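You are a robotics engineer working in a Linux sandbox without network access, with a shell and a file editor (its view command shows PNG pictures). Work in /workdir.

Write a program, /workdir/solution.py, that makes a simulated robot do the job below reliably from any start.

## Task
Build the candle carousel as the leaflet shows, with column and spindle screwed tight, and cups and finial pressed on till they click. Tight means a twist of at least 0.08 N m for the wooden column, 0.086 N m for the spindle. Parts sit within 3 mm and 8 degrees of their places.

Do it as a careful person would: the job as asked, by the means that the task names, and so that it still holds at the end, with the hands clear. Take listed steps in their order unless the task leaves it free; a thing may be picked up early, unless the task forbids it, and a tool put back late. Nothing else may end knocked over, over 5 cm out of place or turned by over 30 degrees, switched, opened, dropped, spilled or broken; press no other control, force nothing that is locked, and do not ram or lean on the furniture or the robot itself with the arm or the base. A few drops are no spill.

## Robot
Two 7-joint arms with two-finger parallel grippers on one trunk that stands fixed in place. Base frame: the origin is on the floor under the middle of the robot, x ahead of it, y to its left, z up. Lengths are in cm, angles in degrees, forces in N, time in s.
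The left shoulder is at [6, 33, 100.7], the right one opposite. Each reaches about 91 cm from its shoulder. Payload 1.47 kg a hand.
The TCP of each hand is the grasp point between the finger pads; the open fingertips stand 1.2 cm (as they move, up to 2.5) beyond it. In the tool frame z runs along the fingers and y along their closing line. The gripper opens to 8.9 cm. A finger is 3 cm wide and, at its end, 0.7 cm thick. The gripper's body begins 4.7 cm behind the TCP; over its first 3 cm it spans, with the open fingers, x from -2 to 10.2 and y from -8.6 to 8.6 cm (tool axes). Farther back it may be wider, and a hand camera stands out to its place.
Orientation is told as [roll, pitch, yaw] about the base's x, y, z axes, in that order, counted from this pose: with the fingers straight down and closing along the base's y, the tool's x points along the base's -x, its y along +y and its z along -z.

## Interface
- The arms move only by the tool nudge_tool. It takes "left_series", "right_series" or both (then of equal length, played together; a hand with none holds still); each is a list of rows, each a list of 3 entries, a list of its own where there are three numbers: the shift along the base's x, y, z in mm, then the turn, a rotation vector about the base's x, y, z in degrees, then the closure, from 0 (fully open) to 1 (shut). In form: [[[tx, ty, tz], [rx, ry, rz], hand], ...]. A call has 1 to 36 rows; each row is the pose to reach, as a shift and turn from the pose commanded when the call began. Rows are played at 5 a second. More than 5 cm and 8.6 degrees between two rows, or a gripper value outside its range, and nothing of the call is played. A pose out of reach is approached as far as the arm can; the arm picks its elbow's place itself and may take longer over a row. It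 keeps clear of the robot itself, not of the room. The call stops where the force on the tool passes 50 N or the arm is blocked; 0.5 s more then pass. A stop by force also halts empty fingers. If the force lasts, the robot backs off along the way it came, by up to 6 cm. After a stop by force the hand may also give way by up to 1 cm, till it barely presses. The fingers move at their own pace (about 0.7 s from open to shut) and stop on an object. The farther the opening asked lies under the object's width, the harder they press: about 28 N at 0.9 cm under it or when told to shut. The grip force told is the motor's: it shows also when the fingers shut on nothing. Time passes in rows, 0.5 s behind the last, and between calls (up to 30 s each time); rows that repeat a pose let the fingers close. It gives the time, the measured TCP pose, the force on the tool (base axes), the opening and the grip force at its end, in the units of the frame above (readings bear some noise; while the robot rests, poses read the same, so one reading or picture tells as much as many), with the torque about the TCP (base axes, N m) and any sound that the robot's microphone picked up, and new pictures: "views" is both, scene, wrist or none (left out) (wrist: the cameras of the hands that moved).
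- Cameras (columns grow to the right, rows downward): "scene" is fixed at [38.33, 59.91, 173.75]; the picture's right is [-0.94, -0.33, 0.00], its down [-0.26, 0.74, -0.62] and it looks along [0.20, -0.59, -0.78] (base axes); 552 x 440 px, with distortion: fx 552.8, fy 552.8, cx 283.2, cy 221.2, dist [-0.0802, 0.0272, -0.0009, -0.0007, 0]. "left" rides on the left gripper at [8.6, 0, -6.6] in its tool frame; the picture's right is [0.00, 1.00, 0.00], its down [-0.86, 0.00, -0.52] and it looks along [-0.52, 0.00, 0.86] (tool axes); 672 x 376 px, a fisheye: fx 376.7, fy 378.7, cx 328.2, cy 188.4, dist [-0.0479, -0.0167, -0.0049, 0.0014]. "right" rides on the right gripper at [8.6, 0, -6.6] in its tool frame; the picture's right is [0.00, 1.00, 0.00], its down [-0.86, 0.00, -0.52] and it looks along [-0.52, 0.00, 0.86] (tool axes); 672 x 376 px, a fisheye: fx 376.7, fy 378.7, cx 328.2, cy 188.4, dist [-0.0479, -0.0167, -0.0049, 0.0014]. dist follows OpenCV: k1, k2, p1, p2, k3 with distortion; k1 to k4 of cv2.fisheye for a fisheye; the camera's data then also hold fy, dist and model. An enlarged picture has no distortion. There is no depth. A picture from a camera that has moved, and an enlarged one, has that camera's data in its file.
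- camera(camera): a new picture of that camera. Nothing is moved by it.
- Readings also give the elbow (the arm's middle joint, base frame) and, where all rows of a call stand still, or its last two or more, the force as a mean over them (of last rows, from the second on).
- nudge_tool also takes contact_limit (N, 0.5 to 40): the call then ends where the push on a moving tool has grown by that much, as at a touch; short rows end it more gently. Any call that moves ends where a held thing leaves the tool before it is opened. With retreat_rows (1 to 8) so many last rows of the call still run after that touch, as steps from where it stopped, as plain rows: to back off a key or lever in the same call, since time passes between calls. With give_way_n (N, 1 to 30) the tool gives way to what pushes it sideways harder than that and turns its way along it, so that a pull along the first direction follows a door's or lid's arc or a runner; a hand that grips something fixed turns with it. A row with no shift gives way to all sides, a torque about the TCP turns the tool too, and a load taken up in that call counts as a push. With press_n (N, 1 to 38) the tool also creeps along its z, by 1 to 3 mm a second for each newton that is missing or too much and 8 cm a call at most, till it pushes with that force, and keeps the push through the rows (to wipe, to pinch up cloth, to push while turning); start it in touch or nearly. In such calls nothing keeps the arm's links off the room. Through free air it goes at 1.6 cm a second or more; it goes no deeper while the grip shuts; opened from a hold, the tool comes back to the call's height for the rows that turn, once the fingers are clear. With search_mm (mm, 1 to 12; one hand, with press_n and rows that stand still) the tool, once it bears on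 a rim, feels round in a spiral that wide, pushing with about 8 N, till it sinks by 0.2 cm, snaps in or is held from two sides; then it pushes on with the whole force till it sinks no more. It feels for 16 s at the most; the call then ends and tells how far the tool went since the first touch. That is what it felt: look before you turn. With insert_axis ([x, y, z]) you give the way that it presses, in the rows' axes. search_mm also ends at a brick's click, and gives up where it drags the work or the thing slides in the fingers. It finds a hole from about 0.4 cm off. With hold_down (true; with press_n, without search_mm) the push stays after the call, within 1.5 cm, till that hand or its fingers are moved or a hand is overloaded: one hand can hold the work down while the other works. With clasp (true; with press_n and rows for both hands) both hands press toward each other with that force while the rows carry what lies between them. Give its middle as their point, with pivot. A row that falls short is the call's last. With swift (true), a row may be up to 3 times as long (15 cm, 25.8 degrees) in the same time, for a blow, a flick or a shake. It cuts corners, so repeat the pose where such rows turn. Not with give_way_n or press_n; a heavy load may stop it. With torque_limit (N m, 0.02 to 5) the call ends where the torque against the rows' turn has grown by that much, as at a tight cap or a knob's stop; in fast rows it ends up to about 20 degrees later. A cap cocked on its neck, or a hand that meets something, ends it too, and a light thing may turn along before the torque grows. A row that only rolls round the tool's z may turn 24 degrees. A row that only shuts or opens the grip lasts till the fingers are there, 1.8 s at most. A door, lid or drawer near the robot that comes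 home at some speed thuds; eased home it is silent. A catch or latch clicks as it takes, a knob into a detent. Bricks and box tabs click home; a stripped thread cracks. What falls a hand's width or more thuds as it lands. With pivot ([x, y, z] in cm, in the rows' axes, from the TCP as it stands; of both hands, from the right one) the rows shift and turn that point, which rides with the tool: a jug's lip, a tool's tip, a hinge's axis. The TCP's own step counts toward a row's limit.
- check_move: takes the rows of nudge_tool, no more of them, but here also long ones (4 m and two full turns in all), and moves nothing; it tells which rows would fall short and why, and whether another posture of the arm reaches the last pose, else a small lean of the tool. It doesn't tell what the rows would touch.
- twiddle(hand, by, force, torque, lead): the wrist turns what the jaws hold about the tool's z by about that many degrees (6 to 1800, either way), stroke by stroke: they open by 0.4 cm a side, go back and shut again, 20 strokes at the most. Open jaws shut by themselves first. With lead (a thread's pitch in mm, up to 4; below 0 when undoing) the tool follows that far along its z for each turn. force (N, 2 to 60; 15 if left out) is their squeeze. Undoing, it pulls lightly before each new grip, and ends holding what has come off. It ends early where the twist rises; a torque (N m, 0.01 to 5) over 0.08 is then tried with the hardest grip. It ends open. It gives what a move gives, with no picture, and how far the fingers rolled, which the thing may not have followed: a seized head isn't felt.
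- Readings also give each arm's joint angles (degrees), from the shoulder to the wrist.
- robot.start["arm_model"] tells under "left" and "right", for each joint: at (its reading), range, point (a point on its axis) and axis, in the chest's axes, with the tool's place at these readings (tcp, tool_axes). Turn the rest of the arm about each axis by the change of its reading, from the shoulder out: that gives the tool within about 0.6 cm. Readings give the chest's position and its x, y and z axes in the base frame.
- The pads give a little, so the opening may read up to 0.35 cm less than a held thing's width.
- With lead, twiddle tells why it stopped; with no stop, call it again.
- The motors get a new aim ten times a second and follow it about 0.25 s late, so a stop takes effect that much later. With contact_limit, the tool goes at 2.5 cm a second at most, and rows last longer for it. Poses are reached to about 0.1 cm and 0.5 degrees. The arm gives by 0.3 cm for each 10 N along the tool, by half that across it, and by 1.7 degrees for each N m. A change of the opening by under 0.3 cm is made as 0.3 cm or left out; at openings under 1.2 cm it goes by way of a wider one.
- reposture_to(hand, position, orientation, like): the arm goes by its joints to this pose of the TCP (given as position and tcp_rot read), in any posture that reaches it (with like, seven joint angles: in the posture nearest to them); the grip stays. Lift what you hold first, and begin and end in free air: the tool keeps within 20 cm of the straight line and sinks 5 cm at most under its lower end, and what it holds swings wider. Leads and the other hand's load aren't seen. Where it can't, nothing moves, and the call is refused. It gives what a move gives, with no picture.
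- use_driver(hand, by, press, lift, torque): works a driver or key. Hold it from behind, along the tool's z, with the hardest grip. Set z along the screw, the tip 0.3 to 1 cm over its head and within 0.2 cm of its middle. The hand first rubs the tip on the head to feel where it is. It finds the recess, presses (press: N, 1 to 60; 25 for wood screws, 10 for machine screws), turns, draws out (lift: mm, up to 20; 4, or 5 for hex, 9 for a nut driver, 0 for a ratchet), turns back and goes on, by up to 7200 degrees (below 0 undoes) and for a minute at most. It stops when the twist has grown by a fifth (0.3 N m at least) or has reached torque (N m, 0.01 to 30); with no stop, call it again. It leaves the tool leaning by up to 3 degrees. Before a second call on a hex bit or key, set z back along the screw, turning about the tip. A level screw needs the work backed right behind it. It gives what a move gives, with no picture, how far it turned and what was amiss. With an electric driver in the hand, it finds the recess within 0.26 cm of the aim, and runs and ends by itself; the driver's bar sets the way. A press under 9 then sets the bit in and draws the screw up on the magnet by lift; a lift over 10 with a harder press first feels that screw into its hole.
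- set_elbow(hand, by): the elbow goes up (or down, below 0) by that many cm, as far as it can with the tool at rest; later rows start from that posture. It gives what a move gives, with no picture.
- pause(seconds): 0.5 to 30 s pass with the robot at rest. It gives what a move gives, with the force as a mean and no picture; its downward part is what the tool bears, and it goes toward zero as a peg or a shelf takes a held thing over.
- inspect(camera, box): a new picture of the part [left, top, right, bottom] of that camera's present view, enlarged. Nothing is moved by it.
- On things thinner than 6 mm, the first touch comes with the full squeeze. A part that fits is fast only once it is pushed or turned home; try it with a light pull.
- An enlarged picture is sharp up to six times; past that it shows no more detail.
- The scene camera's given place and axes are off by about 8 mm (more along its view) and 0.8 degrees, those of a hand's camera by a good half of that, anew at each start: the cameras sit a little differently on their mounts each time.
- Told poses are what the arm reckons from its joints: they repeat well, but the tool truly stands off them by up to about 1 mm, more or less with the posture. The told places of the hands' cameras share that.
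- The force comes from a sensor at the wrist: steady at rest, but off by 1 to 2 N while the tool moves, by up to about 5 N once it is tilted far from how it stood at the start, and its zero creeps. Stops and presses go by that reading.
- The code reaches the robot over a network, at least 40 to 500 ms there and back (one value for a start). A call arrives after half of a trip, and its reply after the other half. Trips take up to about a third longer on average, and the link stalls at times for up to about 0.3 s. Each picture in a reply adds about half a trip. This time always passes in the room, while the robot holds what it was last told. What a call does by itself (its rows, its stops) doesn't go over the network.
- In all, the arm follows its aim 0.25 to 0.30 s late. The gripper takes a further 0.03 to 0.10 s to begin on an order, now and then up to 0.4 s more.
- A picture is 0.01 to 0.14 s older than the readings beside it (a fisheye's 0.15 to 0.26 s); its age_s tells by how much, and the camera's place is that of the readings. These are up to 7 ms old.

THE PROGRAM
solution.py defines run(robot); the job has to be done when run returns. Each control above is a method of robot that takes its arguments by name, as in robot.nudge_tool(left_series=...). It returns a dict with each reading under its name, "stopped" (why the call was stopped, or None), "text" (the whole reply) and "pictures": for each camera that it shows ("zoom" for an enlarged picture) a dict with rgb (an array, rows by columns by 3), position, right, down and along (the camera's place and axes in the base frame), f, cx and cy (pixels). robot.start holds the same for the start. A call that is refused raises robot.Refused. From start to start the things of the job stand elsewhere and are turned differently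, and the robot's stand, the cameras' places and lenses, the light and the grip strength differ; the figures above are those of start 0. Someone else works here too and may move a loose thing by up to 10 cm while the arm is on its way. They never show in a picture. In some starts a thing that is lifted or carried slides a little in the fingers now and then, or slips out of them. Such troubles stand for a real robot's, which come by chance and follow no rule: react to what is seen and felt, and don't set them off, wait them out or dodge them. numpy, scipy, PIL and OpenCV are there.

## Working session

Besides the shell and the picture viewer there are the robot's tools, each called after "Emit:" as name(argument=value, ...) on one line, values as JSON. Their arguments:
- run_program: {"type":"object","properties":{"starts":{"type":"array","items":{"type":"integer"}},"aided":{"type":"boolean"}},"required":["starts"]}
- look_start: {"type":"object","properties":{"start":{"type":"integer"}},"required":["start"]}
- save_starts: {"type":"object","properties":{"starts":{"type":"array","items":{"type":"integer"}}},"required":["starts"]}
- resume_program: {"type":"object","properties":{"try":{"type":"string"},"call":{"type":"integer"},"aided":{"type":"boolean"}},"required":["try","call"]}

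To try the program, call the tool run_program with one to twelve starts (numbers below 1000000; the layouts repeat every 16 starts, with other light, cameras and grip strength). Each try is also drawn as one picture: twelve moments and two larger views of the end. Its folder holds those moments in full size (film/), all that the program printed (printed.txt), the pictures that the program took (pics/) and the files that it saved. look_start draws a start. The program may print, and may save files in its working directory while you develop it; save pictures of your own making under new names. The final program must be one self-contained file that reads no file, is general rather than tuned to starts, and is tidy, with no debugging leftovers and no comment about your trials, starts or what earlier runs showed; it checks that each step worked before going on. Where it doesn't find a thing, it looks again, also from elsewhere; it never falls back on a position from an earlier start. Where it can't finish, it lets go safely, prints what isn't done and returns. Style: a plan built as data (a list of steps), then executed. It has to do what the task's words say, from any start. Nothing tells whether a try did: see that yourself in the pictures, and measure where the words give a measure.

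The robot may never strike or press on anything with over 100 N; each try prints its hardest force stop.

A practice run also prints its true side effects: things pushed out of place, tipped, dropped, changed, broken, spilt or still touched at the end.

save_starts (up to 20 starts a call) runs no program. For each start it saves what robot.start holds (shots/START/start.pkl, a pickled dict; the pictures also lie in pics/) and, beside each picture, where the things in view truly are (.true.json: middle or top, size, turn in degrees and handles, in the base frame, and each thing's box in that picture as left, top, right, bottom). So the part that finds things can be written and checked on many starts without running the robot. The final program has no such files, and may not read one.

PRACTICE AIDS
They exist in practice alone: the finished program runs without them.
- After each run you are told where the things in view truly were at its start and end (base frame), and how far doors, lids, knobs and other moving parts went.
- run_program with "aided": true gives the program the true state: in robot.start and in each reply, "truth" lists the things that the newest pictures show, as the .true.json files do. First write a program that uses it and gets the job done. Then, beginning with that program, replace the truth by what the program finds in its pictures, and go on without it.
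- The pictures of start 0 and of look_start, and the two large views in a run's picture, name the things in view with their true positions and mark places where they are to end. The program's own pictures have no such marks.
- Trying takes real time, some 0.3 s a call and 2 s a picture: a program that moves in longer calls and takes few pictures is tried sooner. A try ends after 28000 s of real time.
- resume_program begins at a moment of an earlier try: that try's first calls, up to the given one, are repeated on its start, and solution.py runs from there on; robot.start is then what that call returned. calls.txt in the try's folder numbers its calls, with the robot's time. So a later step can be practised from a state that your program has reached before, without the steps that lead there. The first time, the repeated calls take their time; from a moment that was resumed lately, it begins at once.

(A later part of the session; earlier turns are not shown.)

```bash
cd /workdir && cat dev/src/30_vision.py
```

```text
# ---------------------------------------------------------------- vision

BINS = 12                       # edge directions that are told apart


class View:
    """An enlarged (pinhole) picture of a hand camera."""

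    def __init__(self, picture, mount, gap):
        axes = np.array([picture["right"], picture["down"], picture["along"]]).T
        self.told = frame(picture["position"], Rotation.from_matrix(axes).as_matrix())
        self.remount(mount)
        self.tool = self.told @ inv(CAMERA)
        self.fingers = hand_solids(round(gap, 1))[:9], self.tool
        self.f = picture["f"]
        self.centre = np.array([picture["cx"], picture["cy"]]) - 0.5
        self.rgb = np.asarray(picture["rgb"])
        self.size = np.array(self.rgb.shape[1::-1])
        self.tones = cv2.GaussianBlur(16 * np.sqrt(self.rgb.astype(np.float32) + 8), (0, 0), 1.0)
        gx, gy = (cv2.Sobel(self.tones, -1, *way, scale=0.125) for way in ((1, 0), (0, 1)))
        self.tensor = (gx * gx).sum(2), (gx * gy).sum(2), (gy * gy).sum(2)
        self.grain = 0.4 + float(np.median(np.sqrt(self.tensor[0] + self.tensor[2])[::4, ::4]))
        self.edge_maps = {}

    def remount(self, mount):
        self.pose = self.told @ mount
        self.eye = self.pose[:3, 3]

    def project(self, points):
        local = (points - self.eye) @ self.pose[:3, :3]
        return local[..., :2] / np.maximum(local[..., 2:], 0.1) * self.f + self.centre

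    def shows(self, pixels):
        return ((pixels > 4) & (pixels < self.size - 5)).all(-1)

    def hides(self, points, screens):
        """Which points lie behind the fingers or the screens, each given as (solids, pose)."""
        ways = self.eye - points
        ways /= norm(ways, axis=1, keepdims=True)
        hidden = np.zeros(len(points), bool)
        for solids, pose in [self.fingers, *screens]:
            hidden |= pierce(points, ways, solids, pose, 0.08) > 0.3
        return hidden

    def edges(self, spread):
        """For each direction, how surely an edge lies within so many pixels of each pixel."""
        if spread not in self.edge_maps:
            xx, xy, yy = self.tensor
            angles = np.arange(BINS) * np.pi / BINS
            slope = [np.sqrt(np.abs(xx * c * c + 2 * xy * c * s + yy * s * s))
                     for c, s in zip(np.cos(angles).tolist(), np.sin(angles).tolist())]
            disc = cv2.getStructuringElement(cv2.MORPH_ELLIPSE, (2 * spread + 1,) * 2)
            maps = []
            for k in range(BINS):
                excess = np.maximum(slope[k] - 2 * slope[k - BINS // 2] - self.grain, 0)
                sure = cv2.dilate(excess / (excess + 2 * self.grain), disc)
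                maps.append(cv2.GaussianBlur(sure, (0, 0), 0.6 * spread))
            self.edge_maps = {spread: np.pad(maps, ((0, 0), (1, 1), (1, 1)))}
        return self.edge_maps[spread]

    def match(self, pixels, normals, reach):
        """The offset along each normal to the likeliest edge, and how sure that edge is."""
        steps = np.arange(-reach - 2, reach + 3)
        lines = pixels[:, None] + steps[:, None] * normals[:, None]
        aside = (normals[:, ::-1] * [1, -1])[:, None]
        tones = sum(cv2.remap(self.tones, (lines + k * aside).astype(np.float32), None, cv2.INTER_LINEAR,
                              borderMode=cv2.BORDER_REPLICATE) for k in (-2, 0, 2)) / 3
        slope = norm(tones[:, 2:] - tones[:, :-2], axis=2) / 2
        before, peak, after = slope[:, :-2], slope[:, 1:-1], slope[:, 2:]
        excess = np.maximum(peak - 1.2 * self.grain, 0) * (peak >= before) * (peak > after)
        liking = np.sqrt(excess) * np.exp(-(steps[2:-2] / reach) ** 2)
        best = np.arange(len(pixels)), liking.argmax(1)
        bend = np.minimum(before[best] - 2 * peak[best] + after[best], -1e-6)
        fine = np.clip((before[best] - after[best]) / (2 * bend), -0.5, 0.5)
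        return steps[2:-2][best[1]] + fine, np.minimum(excess[best] / self.grain, 1)


class Trace:
    """The edges that some bodies, each given as (shape, pose), would show in a view."""

    def __init__(self, view, bodies, screens=()):
        self.view = view
        rows, whole = [], 0.0
        for index, (shape, pose) in enumerate(bodies):
            points, tangents, weights = shape.outline(apply(inv(pose), view.eye))
            whole += weights.sum()
            row = np.c_[apply(pose, points), tangents @ pose[:3, :3].T, weights]
            row = row[view.shows(view.project(row[:, :3]))]
            others = [(other.solids, at) for k, (other, at) in enumerate(bodies) if k != index]
            rows.append(row[~view.hides(row[:, :3], [*others, *screens])])
        rows = np.vstack(rows)
        self.points, self.tangents, self.weights = rows[:, :3], rows[:, 3:6], rows[:, 6]
        self.seen = self.weights.sum() / whole
        # The short ends of a long thing count for as much as its sides.
        normals = self.pixels()[1]
        spread = (normals.T * self.weights) @ normals / max(self.weights.sum(), 1) + 0.03 * np.eye(2)
        self.weights = self.weights * np.einsum("ni,ij,nj->n", normals, inv(spread), normals) / 2

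    def pixels(self, motion=np.eye(4)):
        """Where the edge points are in the picture after a motion, and their normals there."""
        pixels = self.view.project(apply(motion, self.points))
        along = self.view.project(apply(motion, self.points + 0.01 * self.tangents)) - pixels
        return pixels, along[:, ::-1] * [1, -1] / np.maximum(norm(along, axis=1, keepdims=True), 1e-9)

    def rates(self, axes, motion=np.eye(4)):
        """Pixels of travel for each cm along and each degree about the given axes."""
        points = apply(motion, self.points)
        ways = [*axes[:3, :3].T, *(np.radians(np.cross(a, points - axes[:3, 3])) for a in axes[:3, :3].T)]
        pixels = self.view.project(points)
        return np.stack([self.view.project(points + 0.01 * way) - pixels for way in ways], 2) * 100


@dataclass
class Fit:
    pose: np.ndarray
    quality: float              # share of the visible edges that the pictures bear out
    seen: float                 # share of the edges that is visible

    def holds(self, quality=0.55, seen=0.15):
        return self.quality >= quality and self.seen >= seen


def motion_of(axes, change):
    return axes @ frame(change[:3], change[3:]) @ inv(axes)


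def sweep(traces, axes, span):
    """The best few changes of pose on a grid over the span, each as (score, change, the grid's step in pixels)."""
    thin = slice(None, None, 1 + sum(len(trace.points) for trace in traces) // 300)
    marks = [[a[thin] for a in (*trace.pixels(), trace.rates(axes), trace.weights)] for trace in traces]
    across = np.vstack([np.einsum("nij,ni->nj", rates, normals) for _, normals, rates, _ in marks])
    travel = np.quantile(np.abs(across), 0.95, axis=0) * span
    step = next((s for s in (3, 4, 6, 8, 12, 16, 24) if np.prod(2 * np.round(travel / s) + 1) < 20000), 32)
    halves = np.round(travel / step).astype(int)
    cells = np.stack(np.meshgrid(*(np.arange(-n, n + 1) for n in halves), indexing="ij"), -1).reshape(-1, 6)
    changes = cells * span / np.maximum(halves, 1)
    scores = np.zeros(len(changes))
    for trace, (pixels, normals, rates, weights) in zip(traces, marks):
        maps = trace.view.edges(step // 2)
        bins = np.round(np.arctan2(normals[:, 1], normals[:, 0]) / np.pi * BINS).astype(int) % BINS
        for batch in np.array_split(np.arange(len(changes)), 1 + len(changes) // 2000):
            u, v = (np.clip(pixels[:, k] + changes[batch] @ rates[:, k].T + 1.5, 0, trace.view.size[k] + 1).astype(int)
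                    for k in (0, 1))
            scores[batch] += maps[bins, v, u] @ weights
    scores *= (1 - 0.03 * norm(cells / np.maximum(halves, 1), axis=1)) / sum(mark[3].sum() for mark in marks)
    best = []
    while len(best) < 3 and scores.max() > 0:
        index = scores.argmax()
        best.append((scores[index], changes[index], step))
        scores[np.abs(cells - cells[index]).max(1) <= 2] = 0
    return best


def refine(traces, axes, span, change, reaches):
    """Draws traces, made at the given change of pose, onto the edges. Gives change and quality."""
    undo = inv(motion_of(axes, change))
    prior = np.diag(4 / np.maximum(span, 1e-4) ** 2)
    quality = 0.0
    for reach in reaches:
        motion = motion_of(axes, change) @ undo
        rates, offsets, weights, slack = [], [], [], []
        for trace in traces:
            pixels, normals = trace.pixels(motion)
            offset, sure = trace.view.match(pixels, normals, reach)
            rates.append(np.einsum("nij,ni->nj", trace.rates(axes @ frame(change[:3]), motion), normals))
            offsets.append(offset)
            weights.append(sure * trace.weights)
            slack.append(0.8 + 0.015 * trace.view.f / norm(trace.points - trace.view.eye, axis=1))
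        rates, offsets, weights, slack = (np.concatenate(a) for a in (rates, offsets, weights, slack))
        step = np.zeros(6)
        for _ in range(4):
            trust = weights / (1 + ((offsets - rates @ step) / (0.3 * reach)) ** 2) / reach ** 2
            step = np.linalg.solve((rates.T * trust) @ rates + prior,
                                   (rates.T * trust) @ offsets - prior @ change)
        change = change + step
        close = np.abs(offsets - rates @ step) < slack
        quality = weights[close].sum() / sum(trace.weights.sum() for trace in traces)
    return change, quality


def fit(views, bodies, span, screens=(), axes=None):
    """Moves bodies as one, by up to span (3 cm and 3 degrees, in axes), to where the views show them."""
    pose, span = bodies[0][1], np.asarray(span, float)
    axes = frame(pose[:3, 3]) if axes is None else axes

    def traced(change):
        moved = [(shape, motion_of(axes, change) @ at) for shape, at in bodies]
        return [trace for trace in (Trace(view, moved, screens) for view in views) if len(trace.points) > 8]

    starts, sectors = [], int(np.ceil(span[5] / 8)) or 1
    for yaw in (2 * np.arange(sectors) + 1 - sectors) * span[5] / sectors:
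        sector = np.array([0, 0, 0, 0, 0, yaw])
        traces = traced(sector)
        for score, change, step in sweep(traces, axes, span / [1, 1, 1, 1, 1, sectors]) if traces else ():
            starts.append((score, change + sector, step))
    best = Fit(pose, 0.0, 0.0)
    for _, change, step in [(0, np.zeros(6), 6)] + sorted(starts, key=lambda start: -start[0])[:3]:
        quality = 0.0
        for reaches in ((step + 2, step // 2 + 3, 4), (4, 3, 3)):
            traces = traced(change)
            if traces:
                change, quality = refine(traces, axes, span, change, reaches)
        if traces and quality > best.quality + 0.02:
            best = Fit(motion_of(axes, change) @ pose, quality, max(trace.seen for trace in traces))
        if best.quality > 0.88:
            break
    return best
```

```bash
cd /workdir && cat dev/src/35_spot.py dev/src/40_arm.py dev/src/50_room.py
```

```text
CELL = 0.25                     # of the table's map


def table_grid(z):
    xs, ys = (np.arange(low, high, CELL) for low, high in TABLE_AREA)
    return np.stack(np.meshgrid(xs, ys, [z], indexing="ij"), -1)[:, :, 0]


def coloured(views, colour, points, masks=()):
    """For each point of a grid, the share of the views that show that colour there, on a thing other than the masks."""
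    def tints(view, pixels):
        red, green, blue = np.log(cv2.remap(cv2.GaussianBlur(view.rgb, (0, 0), 1.2), pixels.astype(np.float32), None,
                                            cv2.INTER_LINEAR) + 4.0).transpose(2, 0, 1)
        return np.stack([red - green, blue - green, green])

    votes, voters = np.zeros((2, *points.shape[:2]))
    for view in views:
        pixels, table = view.project(points), view.project(table_grid(TABLE)[::4, ::4])
        plain = np.median(tints(view, table)[:, view.shows(table)], axis=1)
        red, blue, light = tints(view, pixels) - plain[:, None, None]
        wood = (red > 0) & (red - blue > 0.22)
        found = {"green": (red < -0.2) & (blue < -0.1),
                 "red": (red > 0.55) & (blue > -0.3),
                 "brass": (red > 0) & (blue < -0.55),
                 "wood": wood,
                 "pale wood": wood & (light > -0.6)}[colour]
        known = view.shows(pixels)
        known[known] = ~view.hides(points[known], ())
        found &= known
        found[found] = ~view.hides(2 * points[found] - view.eye, masks)
        votes += found
        voters += known
    return votes / np.maximum(voters, 1)


def footprint(bodies):
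    """A filter that answers 1 to the bodies as seen from above, standing clear of their like."""
    corners = [apply(pose, solid.corners)[:, 1::-1] / CELL for shape, pose in bodies for solid in shape.solids]
    half = int(max(np.abs(c).max() for c in corners)) + 6
    inside = np.zeros((2 * half + 1,) * 2, np.uint8)
    for c in corners:
        cv2.fillConvexPoly(inside, cv2.convexHull(np.round(c + half).astype(np.int32)), 1)
    near, far = (cv2.dilate(inside, cv2.getStructuringElement(cv2.MORPH_ELLIPSE, (n, n))) for n in (3, 11))
    return inside / inside.sum() - (far - near) / (far - near).sum()


def spot(views, colour, rests, count, masks=()):
    """The likeliest places for a thing of that colour. Each rest is its bodies, lying one way at the origin."""
    maps, peaks = {}, []
    for bodies in rests:
        z = round(float(apply(bodies[0][1], bodies[0][0].cloud)[:, 2].mean()))
        if z not in maps:
            maps[z] = coloured(views, colour, table_grid(z), masks)
        answer = cv2.filter2D(maps[z], -1, footprint(bodies), borderType=cv2.BORDER_CONSTANT)
        for cell in np.argwhere((answer > 0.3) & (answer == cv2.dilate(answer, np.ones((9, 9))))):
            by = [*(cell * CELL + np.array(TABLE_AREA)[:, 0]), 0]
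            peaks.append((answer[tuple(cell)], [(shape, shifted(pose, by)) for shape, pose in bodies]))
    kept = []
    for _, bodies in sorted(peaks, key=lambda peak: -peak[0]):
        pose = bodies[0][1]
        if all(norm(pose[:3, 3] - other[0][1][:3, 3]) > 2.5 or norm(turn_between(pose, other[0][1])) > 25
               for other in kept):
            kept.append(bodies)
        if len(kept) == count:
            break
    return kept


def solve_mount(views, shape, pose):
    """A hand camera's true pose on its mount, from views of a level thing; and the worst view's miss in pixels."""
    x = np.r_[np.zeros(6), pose[:3, 3], bearing(pose[:3, 0])]
    poses = [fit([view], [(shape, pose)], (2.5, 2.5, 2, 0, 0, 3)).pose for view in views]
    for _ in range(3):
        marks = []
        for view, seen in zip(views, poses):
            trace = Trace(view, [(shape, seen)])
            pixels, normals = trace.pixels()
            offsets, sure = view.match(pixels, normals, 3)
            good = sure > 0.5
            marks.append((apply(inv(seen), trace.points[good]),
                          (pixels + offsets[:, None] * normals)[good], normals[good]))
        if min(len(points) for points, _, _ in marks) < 50:
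            return np.eye(4), pose, np.inf

        def misses(x):
            for view, (points, pixels, normals) in zip(views, marks):
                view.remount(frame(x[:3], x[3:6]))
                yield ((view.project(apply(upright(x[6:9], x[9]), points)) - pixels) * normals).sum(1)

        x = least_squares(lambda x: np.concatenate([*misses(x), x[:6], np.full(100, 3 * (x[8] - TABLE))]),
                          x, loss="soft_l1", f_scale=0.5).x
        miss = max(np.median(np.abs(m)) for m in misses(x))
        poses = [fit([view], [(shape, upright(x[6:9], x[9]))], (0.2, 0.2, 0.2, 0, 0, 0.5)).pose for view in views]
    return frame(x[:3], x[3:6]), upright(x[6:9], x[9]), miss


# ---------------------------------------------------------------- an arm

class Arm:
    """One arm: its motions, its fingers and its camera."""

    def __init__(self, robot, side):
        self.robot, self.side, self.shoulder = robot, side, SHOULDERS[side]
        self.lens = robot.start["pictures"][side]
        self.mount = np.eye(4)
        self.bias = np.zeros(3)         # of the told TCP against the camera's told place
        self.take_in(robot.start)
        self.opening = FULL_GAP
        self.held = None

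    def read(self, name):
        return np.array(self.reply[f"{self.side}_{name}"])

    def take_in(self, reply):
        self.reply = reply
        turn = turned(*self.read("tcp_rot"))[:3, :3]
        self.pose = self.aim = frame(self.read("position") + self.bias, turn @ TOOL_DOWN)
        self.gap = float(self.read("finger_gap"))

    def azimuth(self, point):
        return bearing(np.asarray(point)[:2] - self.shoulder[:2])

    def wrist_turn(self, pose):
        """About how far the last joint stands from its middle."""
        return wrap(bearing(pose[:3, 1]) + 90 - self.azimuth(apply(pose, (0, 0, -24.7))))

    def wrist(self, pose):
        flange = apply(pose, (0, 0, -24.7))
        forearm = polar(0.85, self.azimuth(flange), -0.5)
        outward = forearm - (forearm @ pose[:3, 2]) * pose[:3, 2]
        return flange - 7.6 * outward / max(norm(outward), 0.1)

    def forearm(self, pose):
        """A frame at the wrist with its x toward the raised elbow."""
        wrist = self.wrist(pose)
        back = self.shoulder - wrist
        bend = np.arccos(np.clip((35.1 ** 2 + back @ back - 29.8 ** 2) / (2 * 35.1 * norm(back)), -1, 1))
        return shifted(turned(0, angle_between(back, UP) - 90 - np.degrees(bend), bearing(back)), wrist)

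    def spare_reach(self, pose):
        return 64.2 - norm(self.wrist(pose) - self.shoulder)

    def manages(self, pose):
        return self.spare_reach(pose) > 0 and abs(self.wrist_turn(pose)) < 140 and lean_of(-pose) < 62

    def command(self, name, **arguments):
        try:
            self.take_in(getattr(self.robot, name)(**arguments))
        except self.robot.Refused as refusal:
            raise Trouble(f"the robot refused a move: {refusal}") from None
        sounds = "".join(line for line in self.reply["text"].splitlines() if line.startswith("heard"))
        if self.held and ("snap" in sounds or "click" in sounds):
            self.held.fast = True
        gripping = self.held and self.held.width > 0 and self.opening == 0
        if gripping and (self.gap < min(self.held.width - 0.3, 0.25) or "held thing" in str(self.reply["stopped"])):
            thing, self.held = self.held, None
            thing.lose()
            raise Trouble(f"the {thing.kind.name} has slipped out of the {self.side} hand")

    def play(self, poses, **options):
        """Goes through the poses, one a row. Tells whether it went all the way."""
        for first in range(0, len(poses), 36):
            chunk = poses[first:first + 36]
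            rows = [[(10 * (pose[:3, 3] - self.aim[:3, 3])).tolist(), turn_between(self.aim, pose).tolist(),
                     float(np.clip(1 - self.opening / FULL_GAP, 0, 1))] for pose in chunk]
            self.command("nudge_tool", **{f"{self.side}_series": rows}, **options)
            if self.reply["stopped"] or "out of reach" in self.reply["text"]:
                return False
            if "press_n" not in options:
                self.aim = chunk[-1]
        return True

    def between(self, start, goal, share):
        """A pose on the way from start to goal that turns the wrist through its middle, not past its stops."""
        yaw = self.wrist_turn(goal) - self.wrist_turn(start)
        yaw += wrap(bearing(goal[:3, 1]) - bearing(start[:3, 1]) - yaw)
        rest = turn_between(start, turned(0, 0, -yaw) @ goal)
        turn = turned(0, 0, share * yaw) @ frame(turn=share * rest) @ start
        return frame(start[:3, 3] + share * (goal[:3, 3] - start[:3, 3]), turn[:3, :3])

    def line(self, start, goal, pace):
        turn = 10 * norm(turn_between(start, self.between(start, goal, 0.1)))
        count = int(np.ceil(max(norm(goal[:3, 3] - start[:3, 3]) / pace, turn / 7.5, 0.5)))
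        return [self.between(start, goal, (k + 1) / count) for k in range(count)]

    def move(self, *goals, pace=3.0, settle=0, **options):
        """Goes in straight lines, so many cm a row. Once settled, later moves count from where it truly is."""
        poses = [pose for a, b in zip([self.aim, *goals], goals) for pose in self.line(a, b, pace)]
        arrived = self.play(poses + poses[-1:] * settle, **options)
        if settle:
            self.aim = self.pose
        return arrived

    def feel_in(self, width):
        """Pushes lightly down, feeling round by so many mm for the way in."""
        self.play([self.aim] * 10, press_n=6, search_mm=width, insert_axis=[0, 0, -1])
        self.ease_off()

    def push(self, force):
        """One step toward pushing the held part straight down with that force, giving way sideways."""
        felt = self.read("wrist_force")
        out = self.pose[:3, 3] - self.shoulder
        sag = polar((7 - out[2]) / norm(out[:2]), bearing(out), 1)
        shift = 0.08 * (felt[2] - force) * sag + 0.018 * felt * [1, 1, 0]
        turn = np.clip(swing(self.held.pose[:3, 2], UP), -1.5, 1.5)
        self.play([shifted(about(self.aim[:3, 3], turn) @ self.aim, shift)] * 3)

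    def ease_off(self):
        for _ in range(5):
            if self.read("wrist_force")[2] > 3:
                self.push(max(self.read("wrist_force")[2] - 15, 0))
        self.aim = self.pose

    def roll(self, angle):
        """Turns the hand about its own z."""
        count = 1 + int(abs(angle) / 7.5)
        self.play([self.aim @ turned(0, 0, angle * (k + 1) / count) for k in range(count)])

    def set_fingers(self, opening):
        self.opening = opening
        self.play([self.aim] * 2)

    def pixel(self, ray):
        """Where a ray (x and y over z, in the camera's axes) meets the fisheye's picture."""
        angle = np.arctan(norm(ray))
        bent = angle * (1 + sum(k * angle ** (2 * n + 2) for n, k in enumerate(self.lens["dist"])))
        scale = np.array([self.lens["f"], self.lens["fy"]]) * bent / max(norm(ray), 1e-9)
        return [self.lens["cx"], self.lens["cy"]] + scale * ray

    def look(self, points, margin):
        """An enlarged picture that shows the points with a margin around them."""
        local = apply(inv(self.pose @ CAMERA @ self.mount), points)
        depth = np.maximum(local[:, 2:], 1.0)
        low = np.clip(((local[:, :2] - margin) / depth).min(0), -0.8, 0.5)
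        high = np.clip(((local[:, :2] + margin) / depth).max(0), -0.5, 0.8)
        middle, half = np.clip((low + high) / 2, -0.5, 0.5), max((high - low).max() / 2, 0.16)
        left, right = (self.pixel(middle + [side * half, 0]) for side in (-1, 1))
        height, width = np.shape(self.lens["rgb"])[:2]
        row = int(np.clip((left[1] + right[1] + 2 * self.pixel(middle)[1]) / 4, 10, height - 10))
        part = [int(max(left[0], 0)), row - 10, int(min(right[0], width)), row + 10]
        view = View(self.robot.inspect(camera=self.side, box=part)["pictures"]["zoom"], self.mount, self.gap)
        self.bias += 0.3 * np.clip((view.tool - self.pose)[:3, 3], -0.1, 0.1)
        self.pose = self.aim = view.tool
        return view

    def lean_out(self, pose, point, spare):
        """The pose, leaning about the point as far as the arm's reach demands."""
        for lean in range(0, 50, 2):
            leaning = about(point, polar(lean, self.azimuth(point) - 90)) @ pose
            if self.spare_reach(leaning) > spare:
                return leaning
        raise Trouble(f"the {self.side} hand can't reach that far")

    def viewpoint(self, point, distance, turn, tilt):
        """A pose from which the camera has the point ahead, clear of the fingers."""
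        axes = attitude(self.azimuth(point) + turn, tilt)
        sight = axes @ CAMERA[:3, :3] @ [0, -0.1, 0.995]
        return self.lean_out(frame(point - distance * sight - axes @ CAMERA[:3, 3], axes), point, 1.5)

    def park_pose(self):
        heading = 12 * np.sign(self.shoulder[1])
        return frame(self.shoulder + polar(54, heading, 3), attitude(heading, 0))

    def unwind(self):
        """Takes the posture with the elbow up and the wrist in its middle, near the parking pose, if there is a way."""
        for by in ((0, 0, 0), (-10, 0, 8), (0, self.shoulder[1] / 3, 4)):
            pose = shifted(self.park_pose(), by)
            angles = Rotation.from_matrix(pose[:3, :3] @ TOOL_DOWN).as_euler("xyz", degrees=True)
            with suppress(self.robot.Refused):
                self.take_in(self.robot.reposture_to(hand=self.side, position=pose[:3, 3].tolist(),
                                                     orientation=angles.tolist(), like=[-12, 10, 0, 100, 0, 80, 0]))
                return

    def is_wound(self):
        joints = self.read("joint angles")
        return max(abs(joints[0]), abs(joints[2]), abs(joints[4])) > 95


# ---------------------------------------------------------------- keeping clear

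WRIST_LINK = [Solid([*product((-3.8, 3.8), (-3.8, 3.8), [-18]), *product((-3.8, 12), (-5.5, 5.5), (-21.3, -29))])]
FOREARM = [box((-4.5, 12), (-10, 10), (-4.8, 4.8)), box((12, 38), (-10, 10), (-5.5, 10))]
MARGINS = (1.2, 0.7, 0.3)       # from roomy to tight
EASIEST = 2 * MARGINS[0]
HEADROOM = 1.5                  # at the least, under a travelling hand and its load
PLAY = 1.3                      # the fingers come and go this much wider than the part
LOOK_HEIGHT = 4.0               # the last look at a part is from this far above the grip
HOVER = 1.8                     # a carried part waits this far above its seat's mouth


def lift_needed(arm, pose, gap, cloud, margin, load=()):
    """How far a hand with its load, given as bodies in the tool's frame, must rise to be above the cloud."""
    hand = hand_solids(round(gap, 1))
    toward = arm.wrist(pose) - apply(pose, (0, 0, -24.7))
    link = pose @ turned(0, 0, bearing(toward @ pose[:3, :3]))
    groups = [(hand[:8], pose, 0.03), *((shape.solids, pose @ at, 0.03) for shape, at in load),
              (hand[8:], pose, 1.5), (WRIST_LINK, link, 1.5), (FOREARM, arm.forearm(pose), 1.5)]
    lift = 0.0
    for solids, at, over_table in groups:
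        corners = apply(at, np.vstack([solid.corners for solid in solids]))
        low, high = corners.min(0) - 2 * margin, corners.max(0) + 2 * margin
        near = cloud[(cloud > low).all(1) & (cloud[:, :2] < high[:2]).all(1)]
        lift = max(lift, TABLE + over_table - corners[:, 2].min(), *pierce(near, -UP, solids, at, margin))
    return lift


def ease(arm, pose, gap, cloud, rise, target):
    """How good a pose is to come down to from so far above, looking at the target; -inf if it can't be done."""
    above = shifted(pose, rise * UP)
    if not (arm.manages(pose) and arm.manages(above)):
        return -np.inf
    room = next((margin for margin in MARGINS if lift_needed(arm, pose, gap, cloud, margin) <= 0), -np.inf)
    sight = apply(above, CAMERA[:3, 3]) - target
    along = np.clip((cloud - target) @ sight / (sight @ sight), 0.2, 1)
    blocked = (norm(cloud - target - np.outer(along, sight), axis=1) < 0.9).any()
    stretch = max(0.0, 1.5 - arm.spare_reach(above))
    return 2 * room - 0.8 * blocked - 0.4 * stretch - 0.02 * lean_of(-pose) - 0.6 * (arm.wrist_turn(pose) / 120) ** 2


def overhang(pose, thing):
    """How far the camera reaches into a slope that rises just behind the thing, where the leaflet may lean."""
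    corners = apply(pose, hand_solids(FULL_GAP)[-1].corners)
    foot = max(81.0, thing.cloud[:, 0].max() + 1)
    return (corners[:, 0] - foot - 0.5 * (corners[:, 2] - TABLE)).max()


def route(arm, goal, cloud, load):
    """Poses that take the hand to the goal, over or around what stands in the way."""
    gap = max(arm.gap, arm.opening)

    def over(stops, margin, headroom):
        poses = stops[:1] + [pose for a, b in zip(stops, stops[1:]) for pose in arm.line(a, b, 1.5)]
        heights = np.array([pose[2, 3] + lift_needed(arm, shifted(pose, -headroom * UP), gap, cloud, margin, load)
                            for pose in poses])
        raised = np.where(heights > [pose[2, 3] for pose in poses], heights, 0)
        heights = np.max([heights, np.r_[raised[1:], 0], np.r_[0, raised[:-1]]], axis=0)
        heights = np.minimum(np.maximum.accumulate(heights), np.maximum.accumulate(heights[::-1])[::-1])
        poses = [shifted(pose, (z - pose[2, 3]) * UP) for pose, z in zip(poses, heights)]
        poses = [stops[0], *poses, goal]
        length = norm(np.diff([pose[:3, 3] for pose in poses], axis=0), axis=1).sum()
        return (length if all(arm.spare_reach(pose) > -0.3 for pose in poses[1:]) else np.inf), poses

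    start, slide = arm.aim, arm.held.kind.slide if arm.held else HEADROOM
    for room in ((1.2, slide), (1.2, (slide + HEADROOM) / 2), (0.6, HEADROOM), (0.25, HEADROOM)):
        routes = [over([start, goal], *room)]
        if routes[0][0] > norm(goal[:3, 3] - start[:3, 3]) + 25:
            routes += [over([start, shifted(end, polar(9, angle)), goal], *room)
                       for end in (start, goal) for angle in range(0, 360, 45)]
        length, poses = min(routes, key=lambda found: found[0])
        if length < np.inf:
            return poses[1:]
    return [arm.lean_out(pose, pose[:3, 3], 0.5) for pose in over([start, goal], 1.2, slide)[1][1:-1]] + [goal]
```

```bash
cd /workdir && cat dev/src/60_bench.py dev/src/65_handle.py
```

```text
# ---------------------------------------------------------------- the bench

class Bench:
    """What is known of the things on the table, and the looking and travelling among them."""

    def __init__(self, robot):
        self.arms = {side: Arm(robot, side) for side in SHOULDERS}
        self.things = []
        for kind in (BASE, HOLDER, HUB, DISC, FINIAL, RACK, TREE, TREE, TREE):
            thing = Thing(kind, np.eye(4))
            self.things += [thing] + [Thing(part, slot, thing) for part, slot in SLOTS.get(kind, ())]
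        self.base = self.things[0]
        self.outlooks = cycle((0, 50, -50))     # each search looks from another side

    def every(self, kind):
        return [thing for thing in self.things if thing.kind is kind]

    def group(self, thing):
        """The thing and all that it carries."""
        return [thing] + [other for other in self.things if other.rides_on(thing)]

    def known(self, without=()):
        return [thing for thing in self.things if not thing.root.astray and thing not in without]

    def cloud(self, without=()):
        return np.vstack([np.zeros((0, 3))] + [thing.cloud for thing in self.known(without)])

    def screens(self, without=()):
        return [(thing.kind.shape.solids, thing.pose) for thing in self.known(without)]

    # Getting about

    def take_turn(self, side):
        """The arm of that side, once the other one is out of its way."""
        for arm in self.arms.values():
            if arm.side != side or arm.is_wound():
                self.park(arm)
        return self.arms[side]

    def park(self, arm):
        if norm(arm.pose[:3, 3] - arm.park_pose()[:3, 3]) > 2:
            self.travel(arm, arm.park_pose(), settle=0)
        if arm.is_wound():
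            arm.unwind()

    def load(self, arm):
        return [(thing.kind.shape, inv(arm.pose) @ thing.pose) for thing in self.things if thing.rides_on(arm)]

    def obstacles(self, arm):
        """Points to travel over: on all things, and all round those that may have been shifted."""
        clouds = [self.cloud(self.group(arm))]
        for thing in self.things:
            if thing.root.astray or thing.carrier is None and thing.kind in SEATS:
                top = min(thing.cloud[:, 2].max(), np.inf if thing.carrier else TABLE + thing.kind.height)
                clouds += [ring(radius, top - HEADROOM, 3 * radius + 1, thing.at) for radius in range(0, 13, 2)]
        return np.vstack(clouds)

    def travel(self, arm, goal, settle=4):
        """Goes to the goal; with a load, it comes down only if the fingers still feel the same."""
        poses = route(arm, goal, self.obstacles(arm), self.load(arm))
        for stops, rest in [(poses[:-1], 0), (poses[-1:], settle)] if arm.held else [(poses, settle)]:
            if not arm.move(*stops, settle=rest):
                raise Trouble(f"the {arm.side} hand was held up on its way")
            if arm.held and arm.gap < arm.held.width - 0.25:
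                self.update_held(arm)
                raise Trouble(f"the {arm.held.kind.name} has slid in the fingers")

    # Finding things

    def measure(self, views, things, span, axes=None):
        """Fits things, as one body, to the views."""
        return fit(views, [thing.body for thing in things], span, self.screens(things), axes)

    def update_held(self, arm):
        """Corrects how the held part sits in the fingers. Gives the view."""
        thing, axes = arm.held, arm.pose @ frame((0, 0, 1.5))
        slides = (0, 2, 4) if arm.gap < thing.width - 0.25 else (0,)
        view = arm.look(thing.cloud, 1.4 + slides[-1] / 2)
        found = max((fit([view], [(thing.kind.shape, shifted(thing.pose, -slide * UP))], (1.2, 0.15, 1.8, 0.5, 15, 0.5),
                         self.screens([thing]), axes) for slide in slides), key=lambda found: found.quality)
        if not found.holds(0.5, 0.08):
            raise Trouble(f"the {thing.kind.name} can't be made out in the fingers")
        thing.pose, thing.width = found.pose, arm.gap
        return view

    def view_from(self, arm, point, margin, distance=36, turn=0, tilt=20):
        arm.opening = 0 if arm.held else FULL_GAP
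        for back in range(0, 28, 4):
            pose = arm.viewpoint(np.asarray(point, float), distance + back, turn, tilt)
            if lift_needed(arm, shifted(pose, -2 * UP), FULL_GAP, self.obstacles(arm), 2.5, self.load(arm)) <= 0:
                self.travel(arm, pose, settle=5)
                return arm.look([point], margin)
        raise Trouble(f"the {arm.side} camera finds no room")

    def detect(self, views, thing, count):
        """Poses of such a thing standing free on the table: those that two views show, and those that one does."""
        kind, screens, cloud = thing.kind, self.screens(), self.cloud()
        riders = [(rider.kind.shape, inv(thing.pose) @ rider.pose) for rider in self.group(thing)]
        rests = [[(shape, upright(TABLE * UP, bearing(thing.pose[:3, 0]) + yaw) @ at) for shape, at in riders]
                 for yaw in (np.arange(0, kind.repeat, 10) if kind in SLOTS else [0])]
        slack = 2.0 if kind is BASE else 0.4
        least = 0.3 if kind is FINIAL else 0.45
        sure, unsure = [], []
        for bodies in spot(views, kind.colour, rests, count + 8):
            at = bodies[0][1][:3, 3]
            if (norm(cloud - at - UP, axis=1) < 1.5).any():
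                continue
            near = sorted(views, key=lambda view: norm(view.project(at) - view.size / 2))[:2]
            first = fit(near[:1], bodies, (1.5, 1.5, slack, 0, 0, 8 if kind in SLOTS else kind.repeat / 2), screens)
            if not first.holds(least + 0.07, 0.3) or abs(first.pose[2, 3] - TABLE) > 1.5 * slack:
                continue
            bodies = [(shape, first.pose @ inv(bodies[0][1]) @ pose) for shape, pose in bodies]
            second = fit(near[1:], bodies, (slack, slack, 0.1, 0, 0, min(kind.repeat, 2)), screens)
            print("   detect", kind.name, first.pose[:3, 3].round(2), (second.pose - first.pose)[:3, 3].round(2), round(first.quality, 2), round(first.seen, 2), round(second.quality, 2), round(second.seen, 2))  #D
            if second.seen < 0.1:
                unsure.append(first.pose)
            elif second.quality > least and norm((first.pose - second.pose)[:, 3]) < 1.5 * slack:
                sure.append(first)
        poses = []
        for found in sorted(sure, key=lambda found: -found.quality):
            if all(norm((found.pose - pose)[:, 3]) > 2 for pose in poses):
                poses.append(found.pose)
        return poses[:count], unsure

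    def survey(self, side, kinds, lookouts):
        """Looks over the table, from more places if need be, for the things of these kinds that are astray."""
        def strays(*kinds):
            return [thing for thing in self.things if thing.astray and thing.kind in kinds]

        arm = self.take_turn(side)
        lookouts, views = list(lookouts), []
        while strays(*kinds) and lookouts and len(views) < 8:
            views.append(self.view_from(arm, (*lookouts.pop(0), TABLE), 23))
            for things in filter(None, map(strays, kinds)) if len(views) > 1 else ():
                poses, unsure = self.detect(views, things[0], len(things))
                for thing, pose in zip(things, poses):
                    thing.pose, thing.astray = shifted(pose, (TABLE - pose[2, 3]) * UP), False
                if len(poses) < len(things):
                    lookouts[:0] = [pose[:2, 3] for pose in unsure[:1]]
        if strays(*kinds):
            raise Trouble("not found: " + ", ".join(thing.kind.name for thing in strays(*kinds)))

    def weigh(self, views, kind, guesses, span):
        """Fits of a part, one from each guess at its pose, the best first."""
        fits, screens = [], self.screens()
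        for pose in guesses:
            axes = pose @ frame(kind.middle)
            near = sorted(views, key=lambda view: -Trace(view, [(kind.shape, pose)], screens).seen)[:3]
            found = fit(near, [(kind.shape, pose)], span * np.r_[1, 1, 1, 14, 14, min(kind.repeat / 2.5, 24)], screens, axes)
            if found.holds(0.3, 0.3) and apply(found.pose, kind.shape.cloud)[:, 2].min() > TABLE - 0.6:
                fits.append(found)
        return sorted(fits, key=lambda found: -found.quality)

    def search(self, thing, lookouts):
        """Finds a part however it lies: straight below where it was last, or wherever its colour shows."""
        kind, arm, views = thing.kind, self.take_turn(thing.kind.hand), []
        below = [shifted(thing.pose, -fall * UP) for fall in np.arange(0, thing.at[2] - TABLE + 1.1, 2.2)]
        rests = [[(kind.shape, shifted(kind.lying((0, 0), turned(roll, pitch, yaw)), UP))]
                 for roll, pitch in [(0, 0), *RESTS[kind]]
                 for yaw in (range(0, 360, 15) if pitch % 180 or kind is VANE else [0])]
        masks = self.screens([self.base, *self.every(RACK), *self.every(HOLDER)])
        if norm((thing.at - self.base.at)[:2]) < 5 and thing.at[2] > TABLE + 15:
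            views.append(self.view_from(arm, thing.middle, 12, 24))
        turn = next(self.outlooks)
        for number, lookout in enumerate(lookouts):
            views.append(self.view_from(arm, (*lookout, TABLE), 23, turn=turn))
            if not number:
                continue
            spotted = [bodies[0][1] for bodies in spot(views, kind.colour, rests, 8 + 4 * len(RESTS[kind]), masks)]
            fits = [found for found in self.weigh(views, kind, below + spotted, 1.3)
                    if coloured(views, kind.colour, apply(found.pose, kind.shape.cloud)[None], masks).mean() > 0.3]
            print("   search", [(*apply(f.pose, kind.middle).round(1).tolist(), round(lean_of(f.pose)), round(float(f.quality), 2)) for f in fits[:2]])  #D
            if fits:
                middle = apply(fits[0].pose, kind.middle)
                close = [self.view_from(arm, middle, norm(kind.middle) + 4, 24, side + turn / 2, 0) for side in (-70, 70)]
                fits = self.weigh(close, kind, [pose for found in fits[:8] for pose in kind.lookalikes(found.pose)], 0.9)
                print("   closer", [(*apply(f.pose, kind.middle).round(1).tolist(), round(lean_of(f.pose)), round(float(f.quality), 2)) for f in fits[:1]])  #D
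            if fits and fits[0].holds():
                pose = fits[0].pose
                if lean_of(pose) < 12 and pose[2, 3] < TABLE + 0.6:
                    pose = upright((*pose[:2, 3], TABLE), bearing(pose[:3, 0]))
                thing.pose, thing.astray = pose, False
                return
        raise Trouble(f"not found: {kind.name}")

    def seek(self, thing):
        """If a thing is astray, looks for it all round the place where it was last."""
        thing = thing.root
        if thing.astray:
            here = np.clip(thing.middle[:2], (57, -50), (78, 35))
            lookouts = [here + way for way in ((0, -6), (0, 6), (10, 0), (0, -20), (0, 20))]
            if thing.kind in SEATS:
                self.search(thing, lookouts)
            else:
                self.survey(thing.kind.hand, [thing.kind], lookouts)


# ---------------------------------------------------------------- handling

TILTS = (0, 5, -5, 10, -10, 15, -15, 20, -20, 25, 30, 35, 40, 45, 50, 55, 60)
MEETING = np.array([42.0, 0.0, 106.0])  # where the hands meet, clear of the carousel


@dataclass
class Pick:
    merit: float
    arm: Arm
    grip: np.ndarray            # the tool's pose in the part's frame
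    width: float
    way: float                  # the bearing along which the part lies


class Handler(Bench):
    """Taking parts, letting them go, and setting them right after a fall."""

    def plan_grip(self, arm, thing, goals):
        """The tool's pose on the part that best suits its place and one of the goals, or None."""
        kind = thing.kind
        cloud, gap = self.cloud(self.group(thing)), kind.width + PLAY
        target = apply(thing.pose, (kind.grip[0], 0, min(kind.grip[1] + 1, kind.height)))
        best, chosen = -np.inf, None
        for tilt in TILTS:
            if 2 * EASIEST - 0.04 * abs(tilt) + 0.02 * lean_of(thing.pose) < best:
                continue
            picks = []
            for spin in kind.spins or range(0, 360, 15):
                pose = thing.pose @ grip_pose(kind, spin, tilt)
                if overhang(pose, thing) < 0 and abs(pose[2, 1]) < 0.15:
                    picks.append((ease(arm, pose, gap, cloud, LOOK_HEIGHT + 1, target), spin))
            for pick, spin in sorted(picks, reverse=True)[:4 if kind.repeat else 1]:
                if pick + EASIEST > best:
                    grip = grip_pose(kind, spin, tilt)
                    merit = pick + self.best_goal(arm, thing, grip, goals)[0]
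                    if merit > best:
                        best, chosen = merit, grip
                        told = spin, tilt  #D
        print("   plan", kind.name, round(best, 2), chosen is not None and told)  #D
        return chosen

    def best_goal(self, arm, thing, grip, goals):
        """The ease of the goal that suits the grip best, and that goal."""
        kind = thing.kind
        cloud = self.cloud(self.group(thing))
        eases = [ease(arm, goal @ grip, kind.width + PLAY, cloud, kind.entry + HOVER + 1,
                      apply(goal, (0, 0, kind.entry + 1))) for goal in goals]
        return max(eases), goals[np.argmax(eases)]

    def grasp(self, arm, thing, grip, width):
        """Looks at the part from close by, comes down on it and shuts the fingers."""
        kind = thing.kind

        def missed(how):
            thing.misses += 1
            thing.root.astray = True
            if thing.misses > 1:
                thing.lose()
            return Trouble(f"the {kind.name} {how}")

        arm.opening = min(width + 2.5, FULL_GAP)
        self.travel(arm, shifted(thing.pose @ grip, LOOK_HEIGHT * UP))
        view = arm.look(thing.cloud, 1.5)
        rise, lean = (0.4, 2.0) if thing.carrier or lean_of(thing.pose) > 0.1 else (0.1, 0.0)
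        found = self.measure([view], self.group(thing), (0.8, 0.8, rise, lean, lean, max(min(kind.repeat, 5), lean)))
        if not found.holds(0.45):
            raise missed("is not where it was")
        thing.pose = found.pose
        goal = thing.pose @ grip
        arm.opening = width + PLAY
        arm.move(shifted(goal, LOOK_HEIGHT * UP))
        if arm.move(goal, pace=0.5, contact_limit=6) or arm.pose[2, 3] < goal[2, 3] + 0.3:
            arm.set_fingers(0)
        if not min(width, kind.width) - 0.3 < arm.gap < width + 0.3:
            arm.set_fingers(width + PLAY)
            arm.move(shifted(goal, LOOK_HEIGHT * UP), pace=1.0, settle=2)
            raise missed("did not come between the fingers")
        arm.held, thing.width = thing, arm.gap
        thing.rest_on(arm, arm.pose @ inv(grip))

    def take(self, thing, goals):
        """Gives the arm that holds the part, after it has taken it with a grip that suits one of the goals."""
        for _ in range(4):
            if isinstance(thing.carrier, Arm):
                return self.take_turn(thing.carrier.side)
            self.seek(thing)
            if lean_of(thing.pose) < (8 if thing.kind is VANE else 50):
                for arm in sorted(self.arms.values(), key=lambda arm: arm.side != thing.kind.hand):
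                    grip = self.plan_grip(arm, thing, goals)
                    if grip is not None:
                        self.grasp(self.take_turn(arm.side), thing, grip, thing.kind.width)
                        return arm
            if thing.carrier or thing is self.base:
                break
            try:
                self.set_right(thing, goals)
            except Trouble:
                thing.snags += 1
                self.empty_hands()
                raise
        thing.snags += 1
        raise Trouble(f"no hand can take the {thing.kind.name} to its place")

    def let_go(self, arm, carrier):
        thing, arm.held = arm.held, None
        thing.rest_on(carrier)
        arm.set_fingers(max(thing.width, thing.kind.width) + PLAY)
        above = shifted(arm.aim, LOOK_HEIGHT * UP)
        if not arm.move(above, pace=1.0, settle=4):
            arm.move(above, pace=1.0, settle=4)

    # Fallen parts

    def free_sites(self, arm, thing):
        """The best few places on the table to put a part down: with room around, near to it and within reach."""
        cloud = self.cloud(self.group(thing))[:, :2]
        sites = np.array(list(product(range(58, 75, 4), range(-52, 42, 3))))
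        merit = [norm(cloud - site, axis=1).min(initial=10) - 0.03 * norm(site - thing.at[:2])
                 - 0.3 * max(norm(site - arm.shoulder[:2]) - 58, 0) for site in sites]
        return sites[np.argsort(merit)[::-1][:6]]

    def set_down(self, arm, pose):
        """Lets the held part go where it touches the table, with the tool at about this pose."""
        thing = arm.held
        self.travel(arm, shifted(pose, 2.5 * UP))
        arm.move(shifted(pose, -1.5 * UP), pace=0.2, contact_limit=2.5)
        arm.ease_off()
        self.let_go(arm, None)
        thing.lose()

    def empty_hands(self):
        """Puts down whatever the hands hold."""
        for arm in sorted(self.arms.values(), key=lambda arm: bool(arm.held)):
            if arm.held:
                thing, site = arm.held, self.free_sites(arm, arm.held)[0]
                level = frame(turn=attitude(arm.azimuth(site), 0)) @ thing.offset
                goal = thing.pose if thing is self.base else thing.kind.lying(site, level)
                self.set_down(arm, goal @ inv(thing.offset))
            self.park(arm)

    def waist_picks(self, thing):
        """The ways to take a part that lies badly, the best first."""
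        cloud, picks = self.cloud([thing]), []
        lying = thing.pose[:3, 0 if thing.kind is VANE else 2]
        ways = [bearing(lying)] if abs(lying[2]) < 0.98 else range(0, 180, 45)
        for rank, (waist, width) in enumerate(WAISTS[thing.kind]):
            for arm, way, turn, tilt in product(self.arms.values(), ways, (0, 180), range(-40, 61, 5)):
                grip = waist_grip(thing, waist, width, way + turn, tilt)
                merit = ease(arm, thing.pose @ grip, width + PLAY, cloud, LOOK_HEIGHT + 1, thing.middle)
                if merit > -np.inf and overhang(thing.pose @ grip, thing) < 0:
                    picks.append(Pick(merit - 3 * rank - 0.05 * norm(thing.at - arm.shoulder), arm, grip, width, way))
        if not picks:
            raise Trouble(f"no hand can get at the {thing.kind.name}")
        return sorted(picks, key=lambda pick: -pick.merit)

    def set_right(self, thing, goals):
        """Takes a part that lies badly and brings it a step nearer to how it can be used."""
        picks = self.waist_picks(thing)
        pick = picks[0]
        if thing.kind is VANE and pick.width == WAISTS[VANE][0][1] and abs(pick.grip[0, 2]) < 0.35:
            self.grasp(self.take_turn(pick.arm.side), thing, pick.grip, pick.width)
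            self.turn_over(pick.arm, goals)
        else:
            pick, pose = self.plan_tumble(thing, picks)
            self.grasp(self.take_turn(pick.arm.side), thing, pick.grip, pick.width)
            self.set_down(pick.arm, pose)

    def plan_tumble(self, thing, picks):
        """The pick and the tool's last pose that put the part down in the open, as upright as may be."""
        kind, cloud, lean = thing.kind, self.cloud([thing]), lean_of(thing.pose)
        pitches = [pitch for _, pitch in [(0, 0), *RESTS[kind]] if pitch < lean - 20 and kind is not VANE]
        sites = {arm: self.free_sites(arm, thing) for arm in self.arms.values()}
        best, chosen = -np.inf, None
        for pitch, pick in product([*pitches, lean], picks):
            arm, tipped = pick.arm, frame(turn=polar(pitch - lean, pick.way + 90)) @ thing.pose
            gain, tilt = pick.merit - 0.1 * max(pitch, 45), lean_of(-tipped @ pick.grip)
            if gain + EASIEST - 0.02 * tilt < best or tilt > 62:
                continue
            for site, yaw in product(sites[arm], range(-180, 180, 30)):
                pose = kind.lying(site, turned(0, 0, arm.azimuth(site) + 180 + yaw - pick.way) @ tipped) @ pick.grip
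                merit = gain - 0.01 * abs(yaw) * (pitch > 0)
                merit += ease(arm, shifted(pose, 0.8 * UP), pick.width + PLAY, cloud, LOOK_HEIGHT, pose[:3, 3])
                if merit > best:
                    best, chosen = merit, (pick, pose)
                    told = arm.side, round(lean), round(pitch), round(lean_of(-thing.pose @ pick.grip)), round(lean_of(-pose)), site.tolist(), yaw  #D
        if chosen is None:
            raise Trouble(f"there is no room to put the {kind.name} down")
        print("   tumble", told)  #D
        return chosen

    def turn_over(self, arm, goals):
        """The other hand takes the vane by its blade, turns it right side up and gives it back."""
        vane, helper = arm.held, next(other for other in self.arms.values() if other is not arm)
        level = shifted(turned(0, -45, 90 * np.sign(helper.shoulder[1])), MEETING)
        self.travel(arm, level @ turned(bearing(-vane.offset[2, 2:0:-1]), 0, 0) @ inv(vane.offset))
        axes = vane.pose @ frame((1, 0, 1.75), (0, 90, 0))
        found = self.measure([arm.look(vane.cloud, 1.5)], [vane], (1, 1, 0.6, 6, 6, 48), axes)
        if not found.holds(0.45):
            raise Trouble("the vane can't be made out in the fingers")
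        vane.pose = found.pose
        roll = turn_between(vane.pose, level) @ level[:3, 0]
        pinches = [frame((9.8, 0, 1.75), (spin, 0, 0)) @ turned(0, -90, 0) for spin in (120, 300)]
        pinch, roll = min(product(pinches, (roll, roll - 360 * np.sign(roll))), key=lambda way: max(
            abs(helper.wrist_turn(vane.pose @ way[0]) + share * way[1]) for share in (0, 1)))
        self.pass_on(arm, helper, pinch, 0.2)
        helper.roll(-roll)
        grips = [grip_pose(VANE, spin, 0) for spin in VANE.spins]
        self.pass_on(helper, arm, max(grips, key=lambda grip: self.best_goal(arm, vane, grip, goals)[0]), VANE.width)

    def pass_on(self, giver, taker, grip, width):
        """One hand takes the part from the other; each comes and goes along its own fingers."""
        thing, back = giver.held, frame((0, 0, -5))
        taker.opening = width + 2.5
        taker.move(thing.pose @ grip @ back @ back, thing.pose @ grip @ back, settle=4)
        found = self.measure([taker.look(thing.cloud, 1.5)], [thing], (0.6, 0.6, 0.6, 6, 6, 6), frame(thing.middle))
        if not found.holds(0.4):
            raise Trouble(f"the {taker.side} hand can't make out the {thing.kind.name}")
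        thing.pose = found.pose
        if not taker.move(thing.pose @ grip @ back, thing.pose @ grip, pace=0.5, contact_limit=6):
            taker.move(taker.aim @ back)
            raise Trouble(f"the {taker.side} hand can't get at the {thing.kind.name}")
        taker.set_fingers(0)
        giver.held = None
        giver.set_fingers(thing.width + PLAY)
        taker.held, thing.width = thing, taker.gap
        thing.rest_on(taker, taker.pose @ inv(grip))
        giver.move(giver.aim @ back @ back, pace=1.5, settle=2)
```

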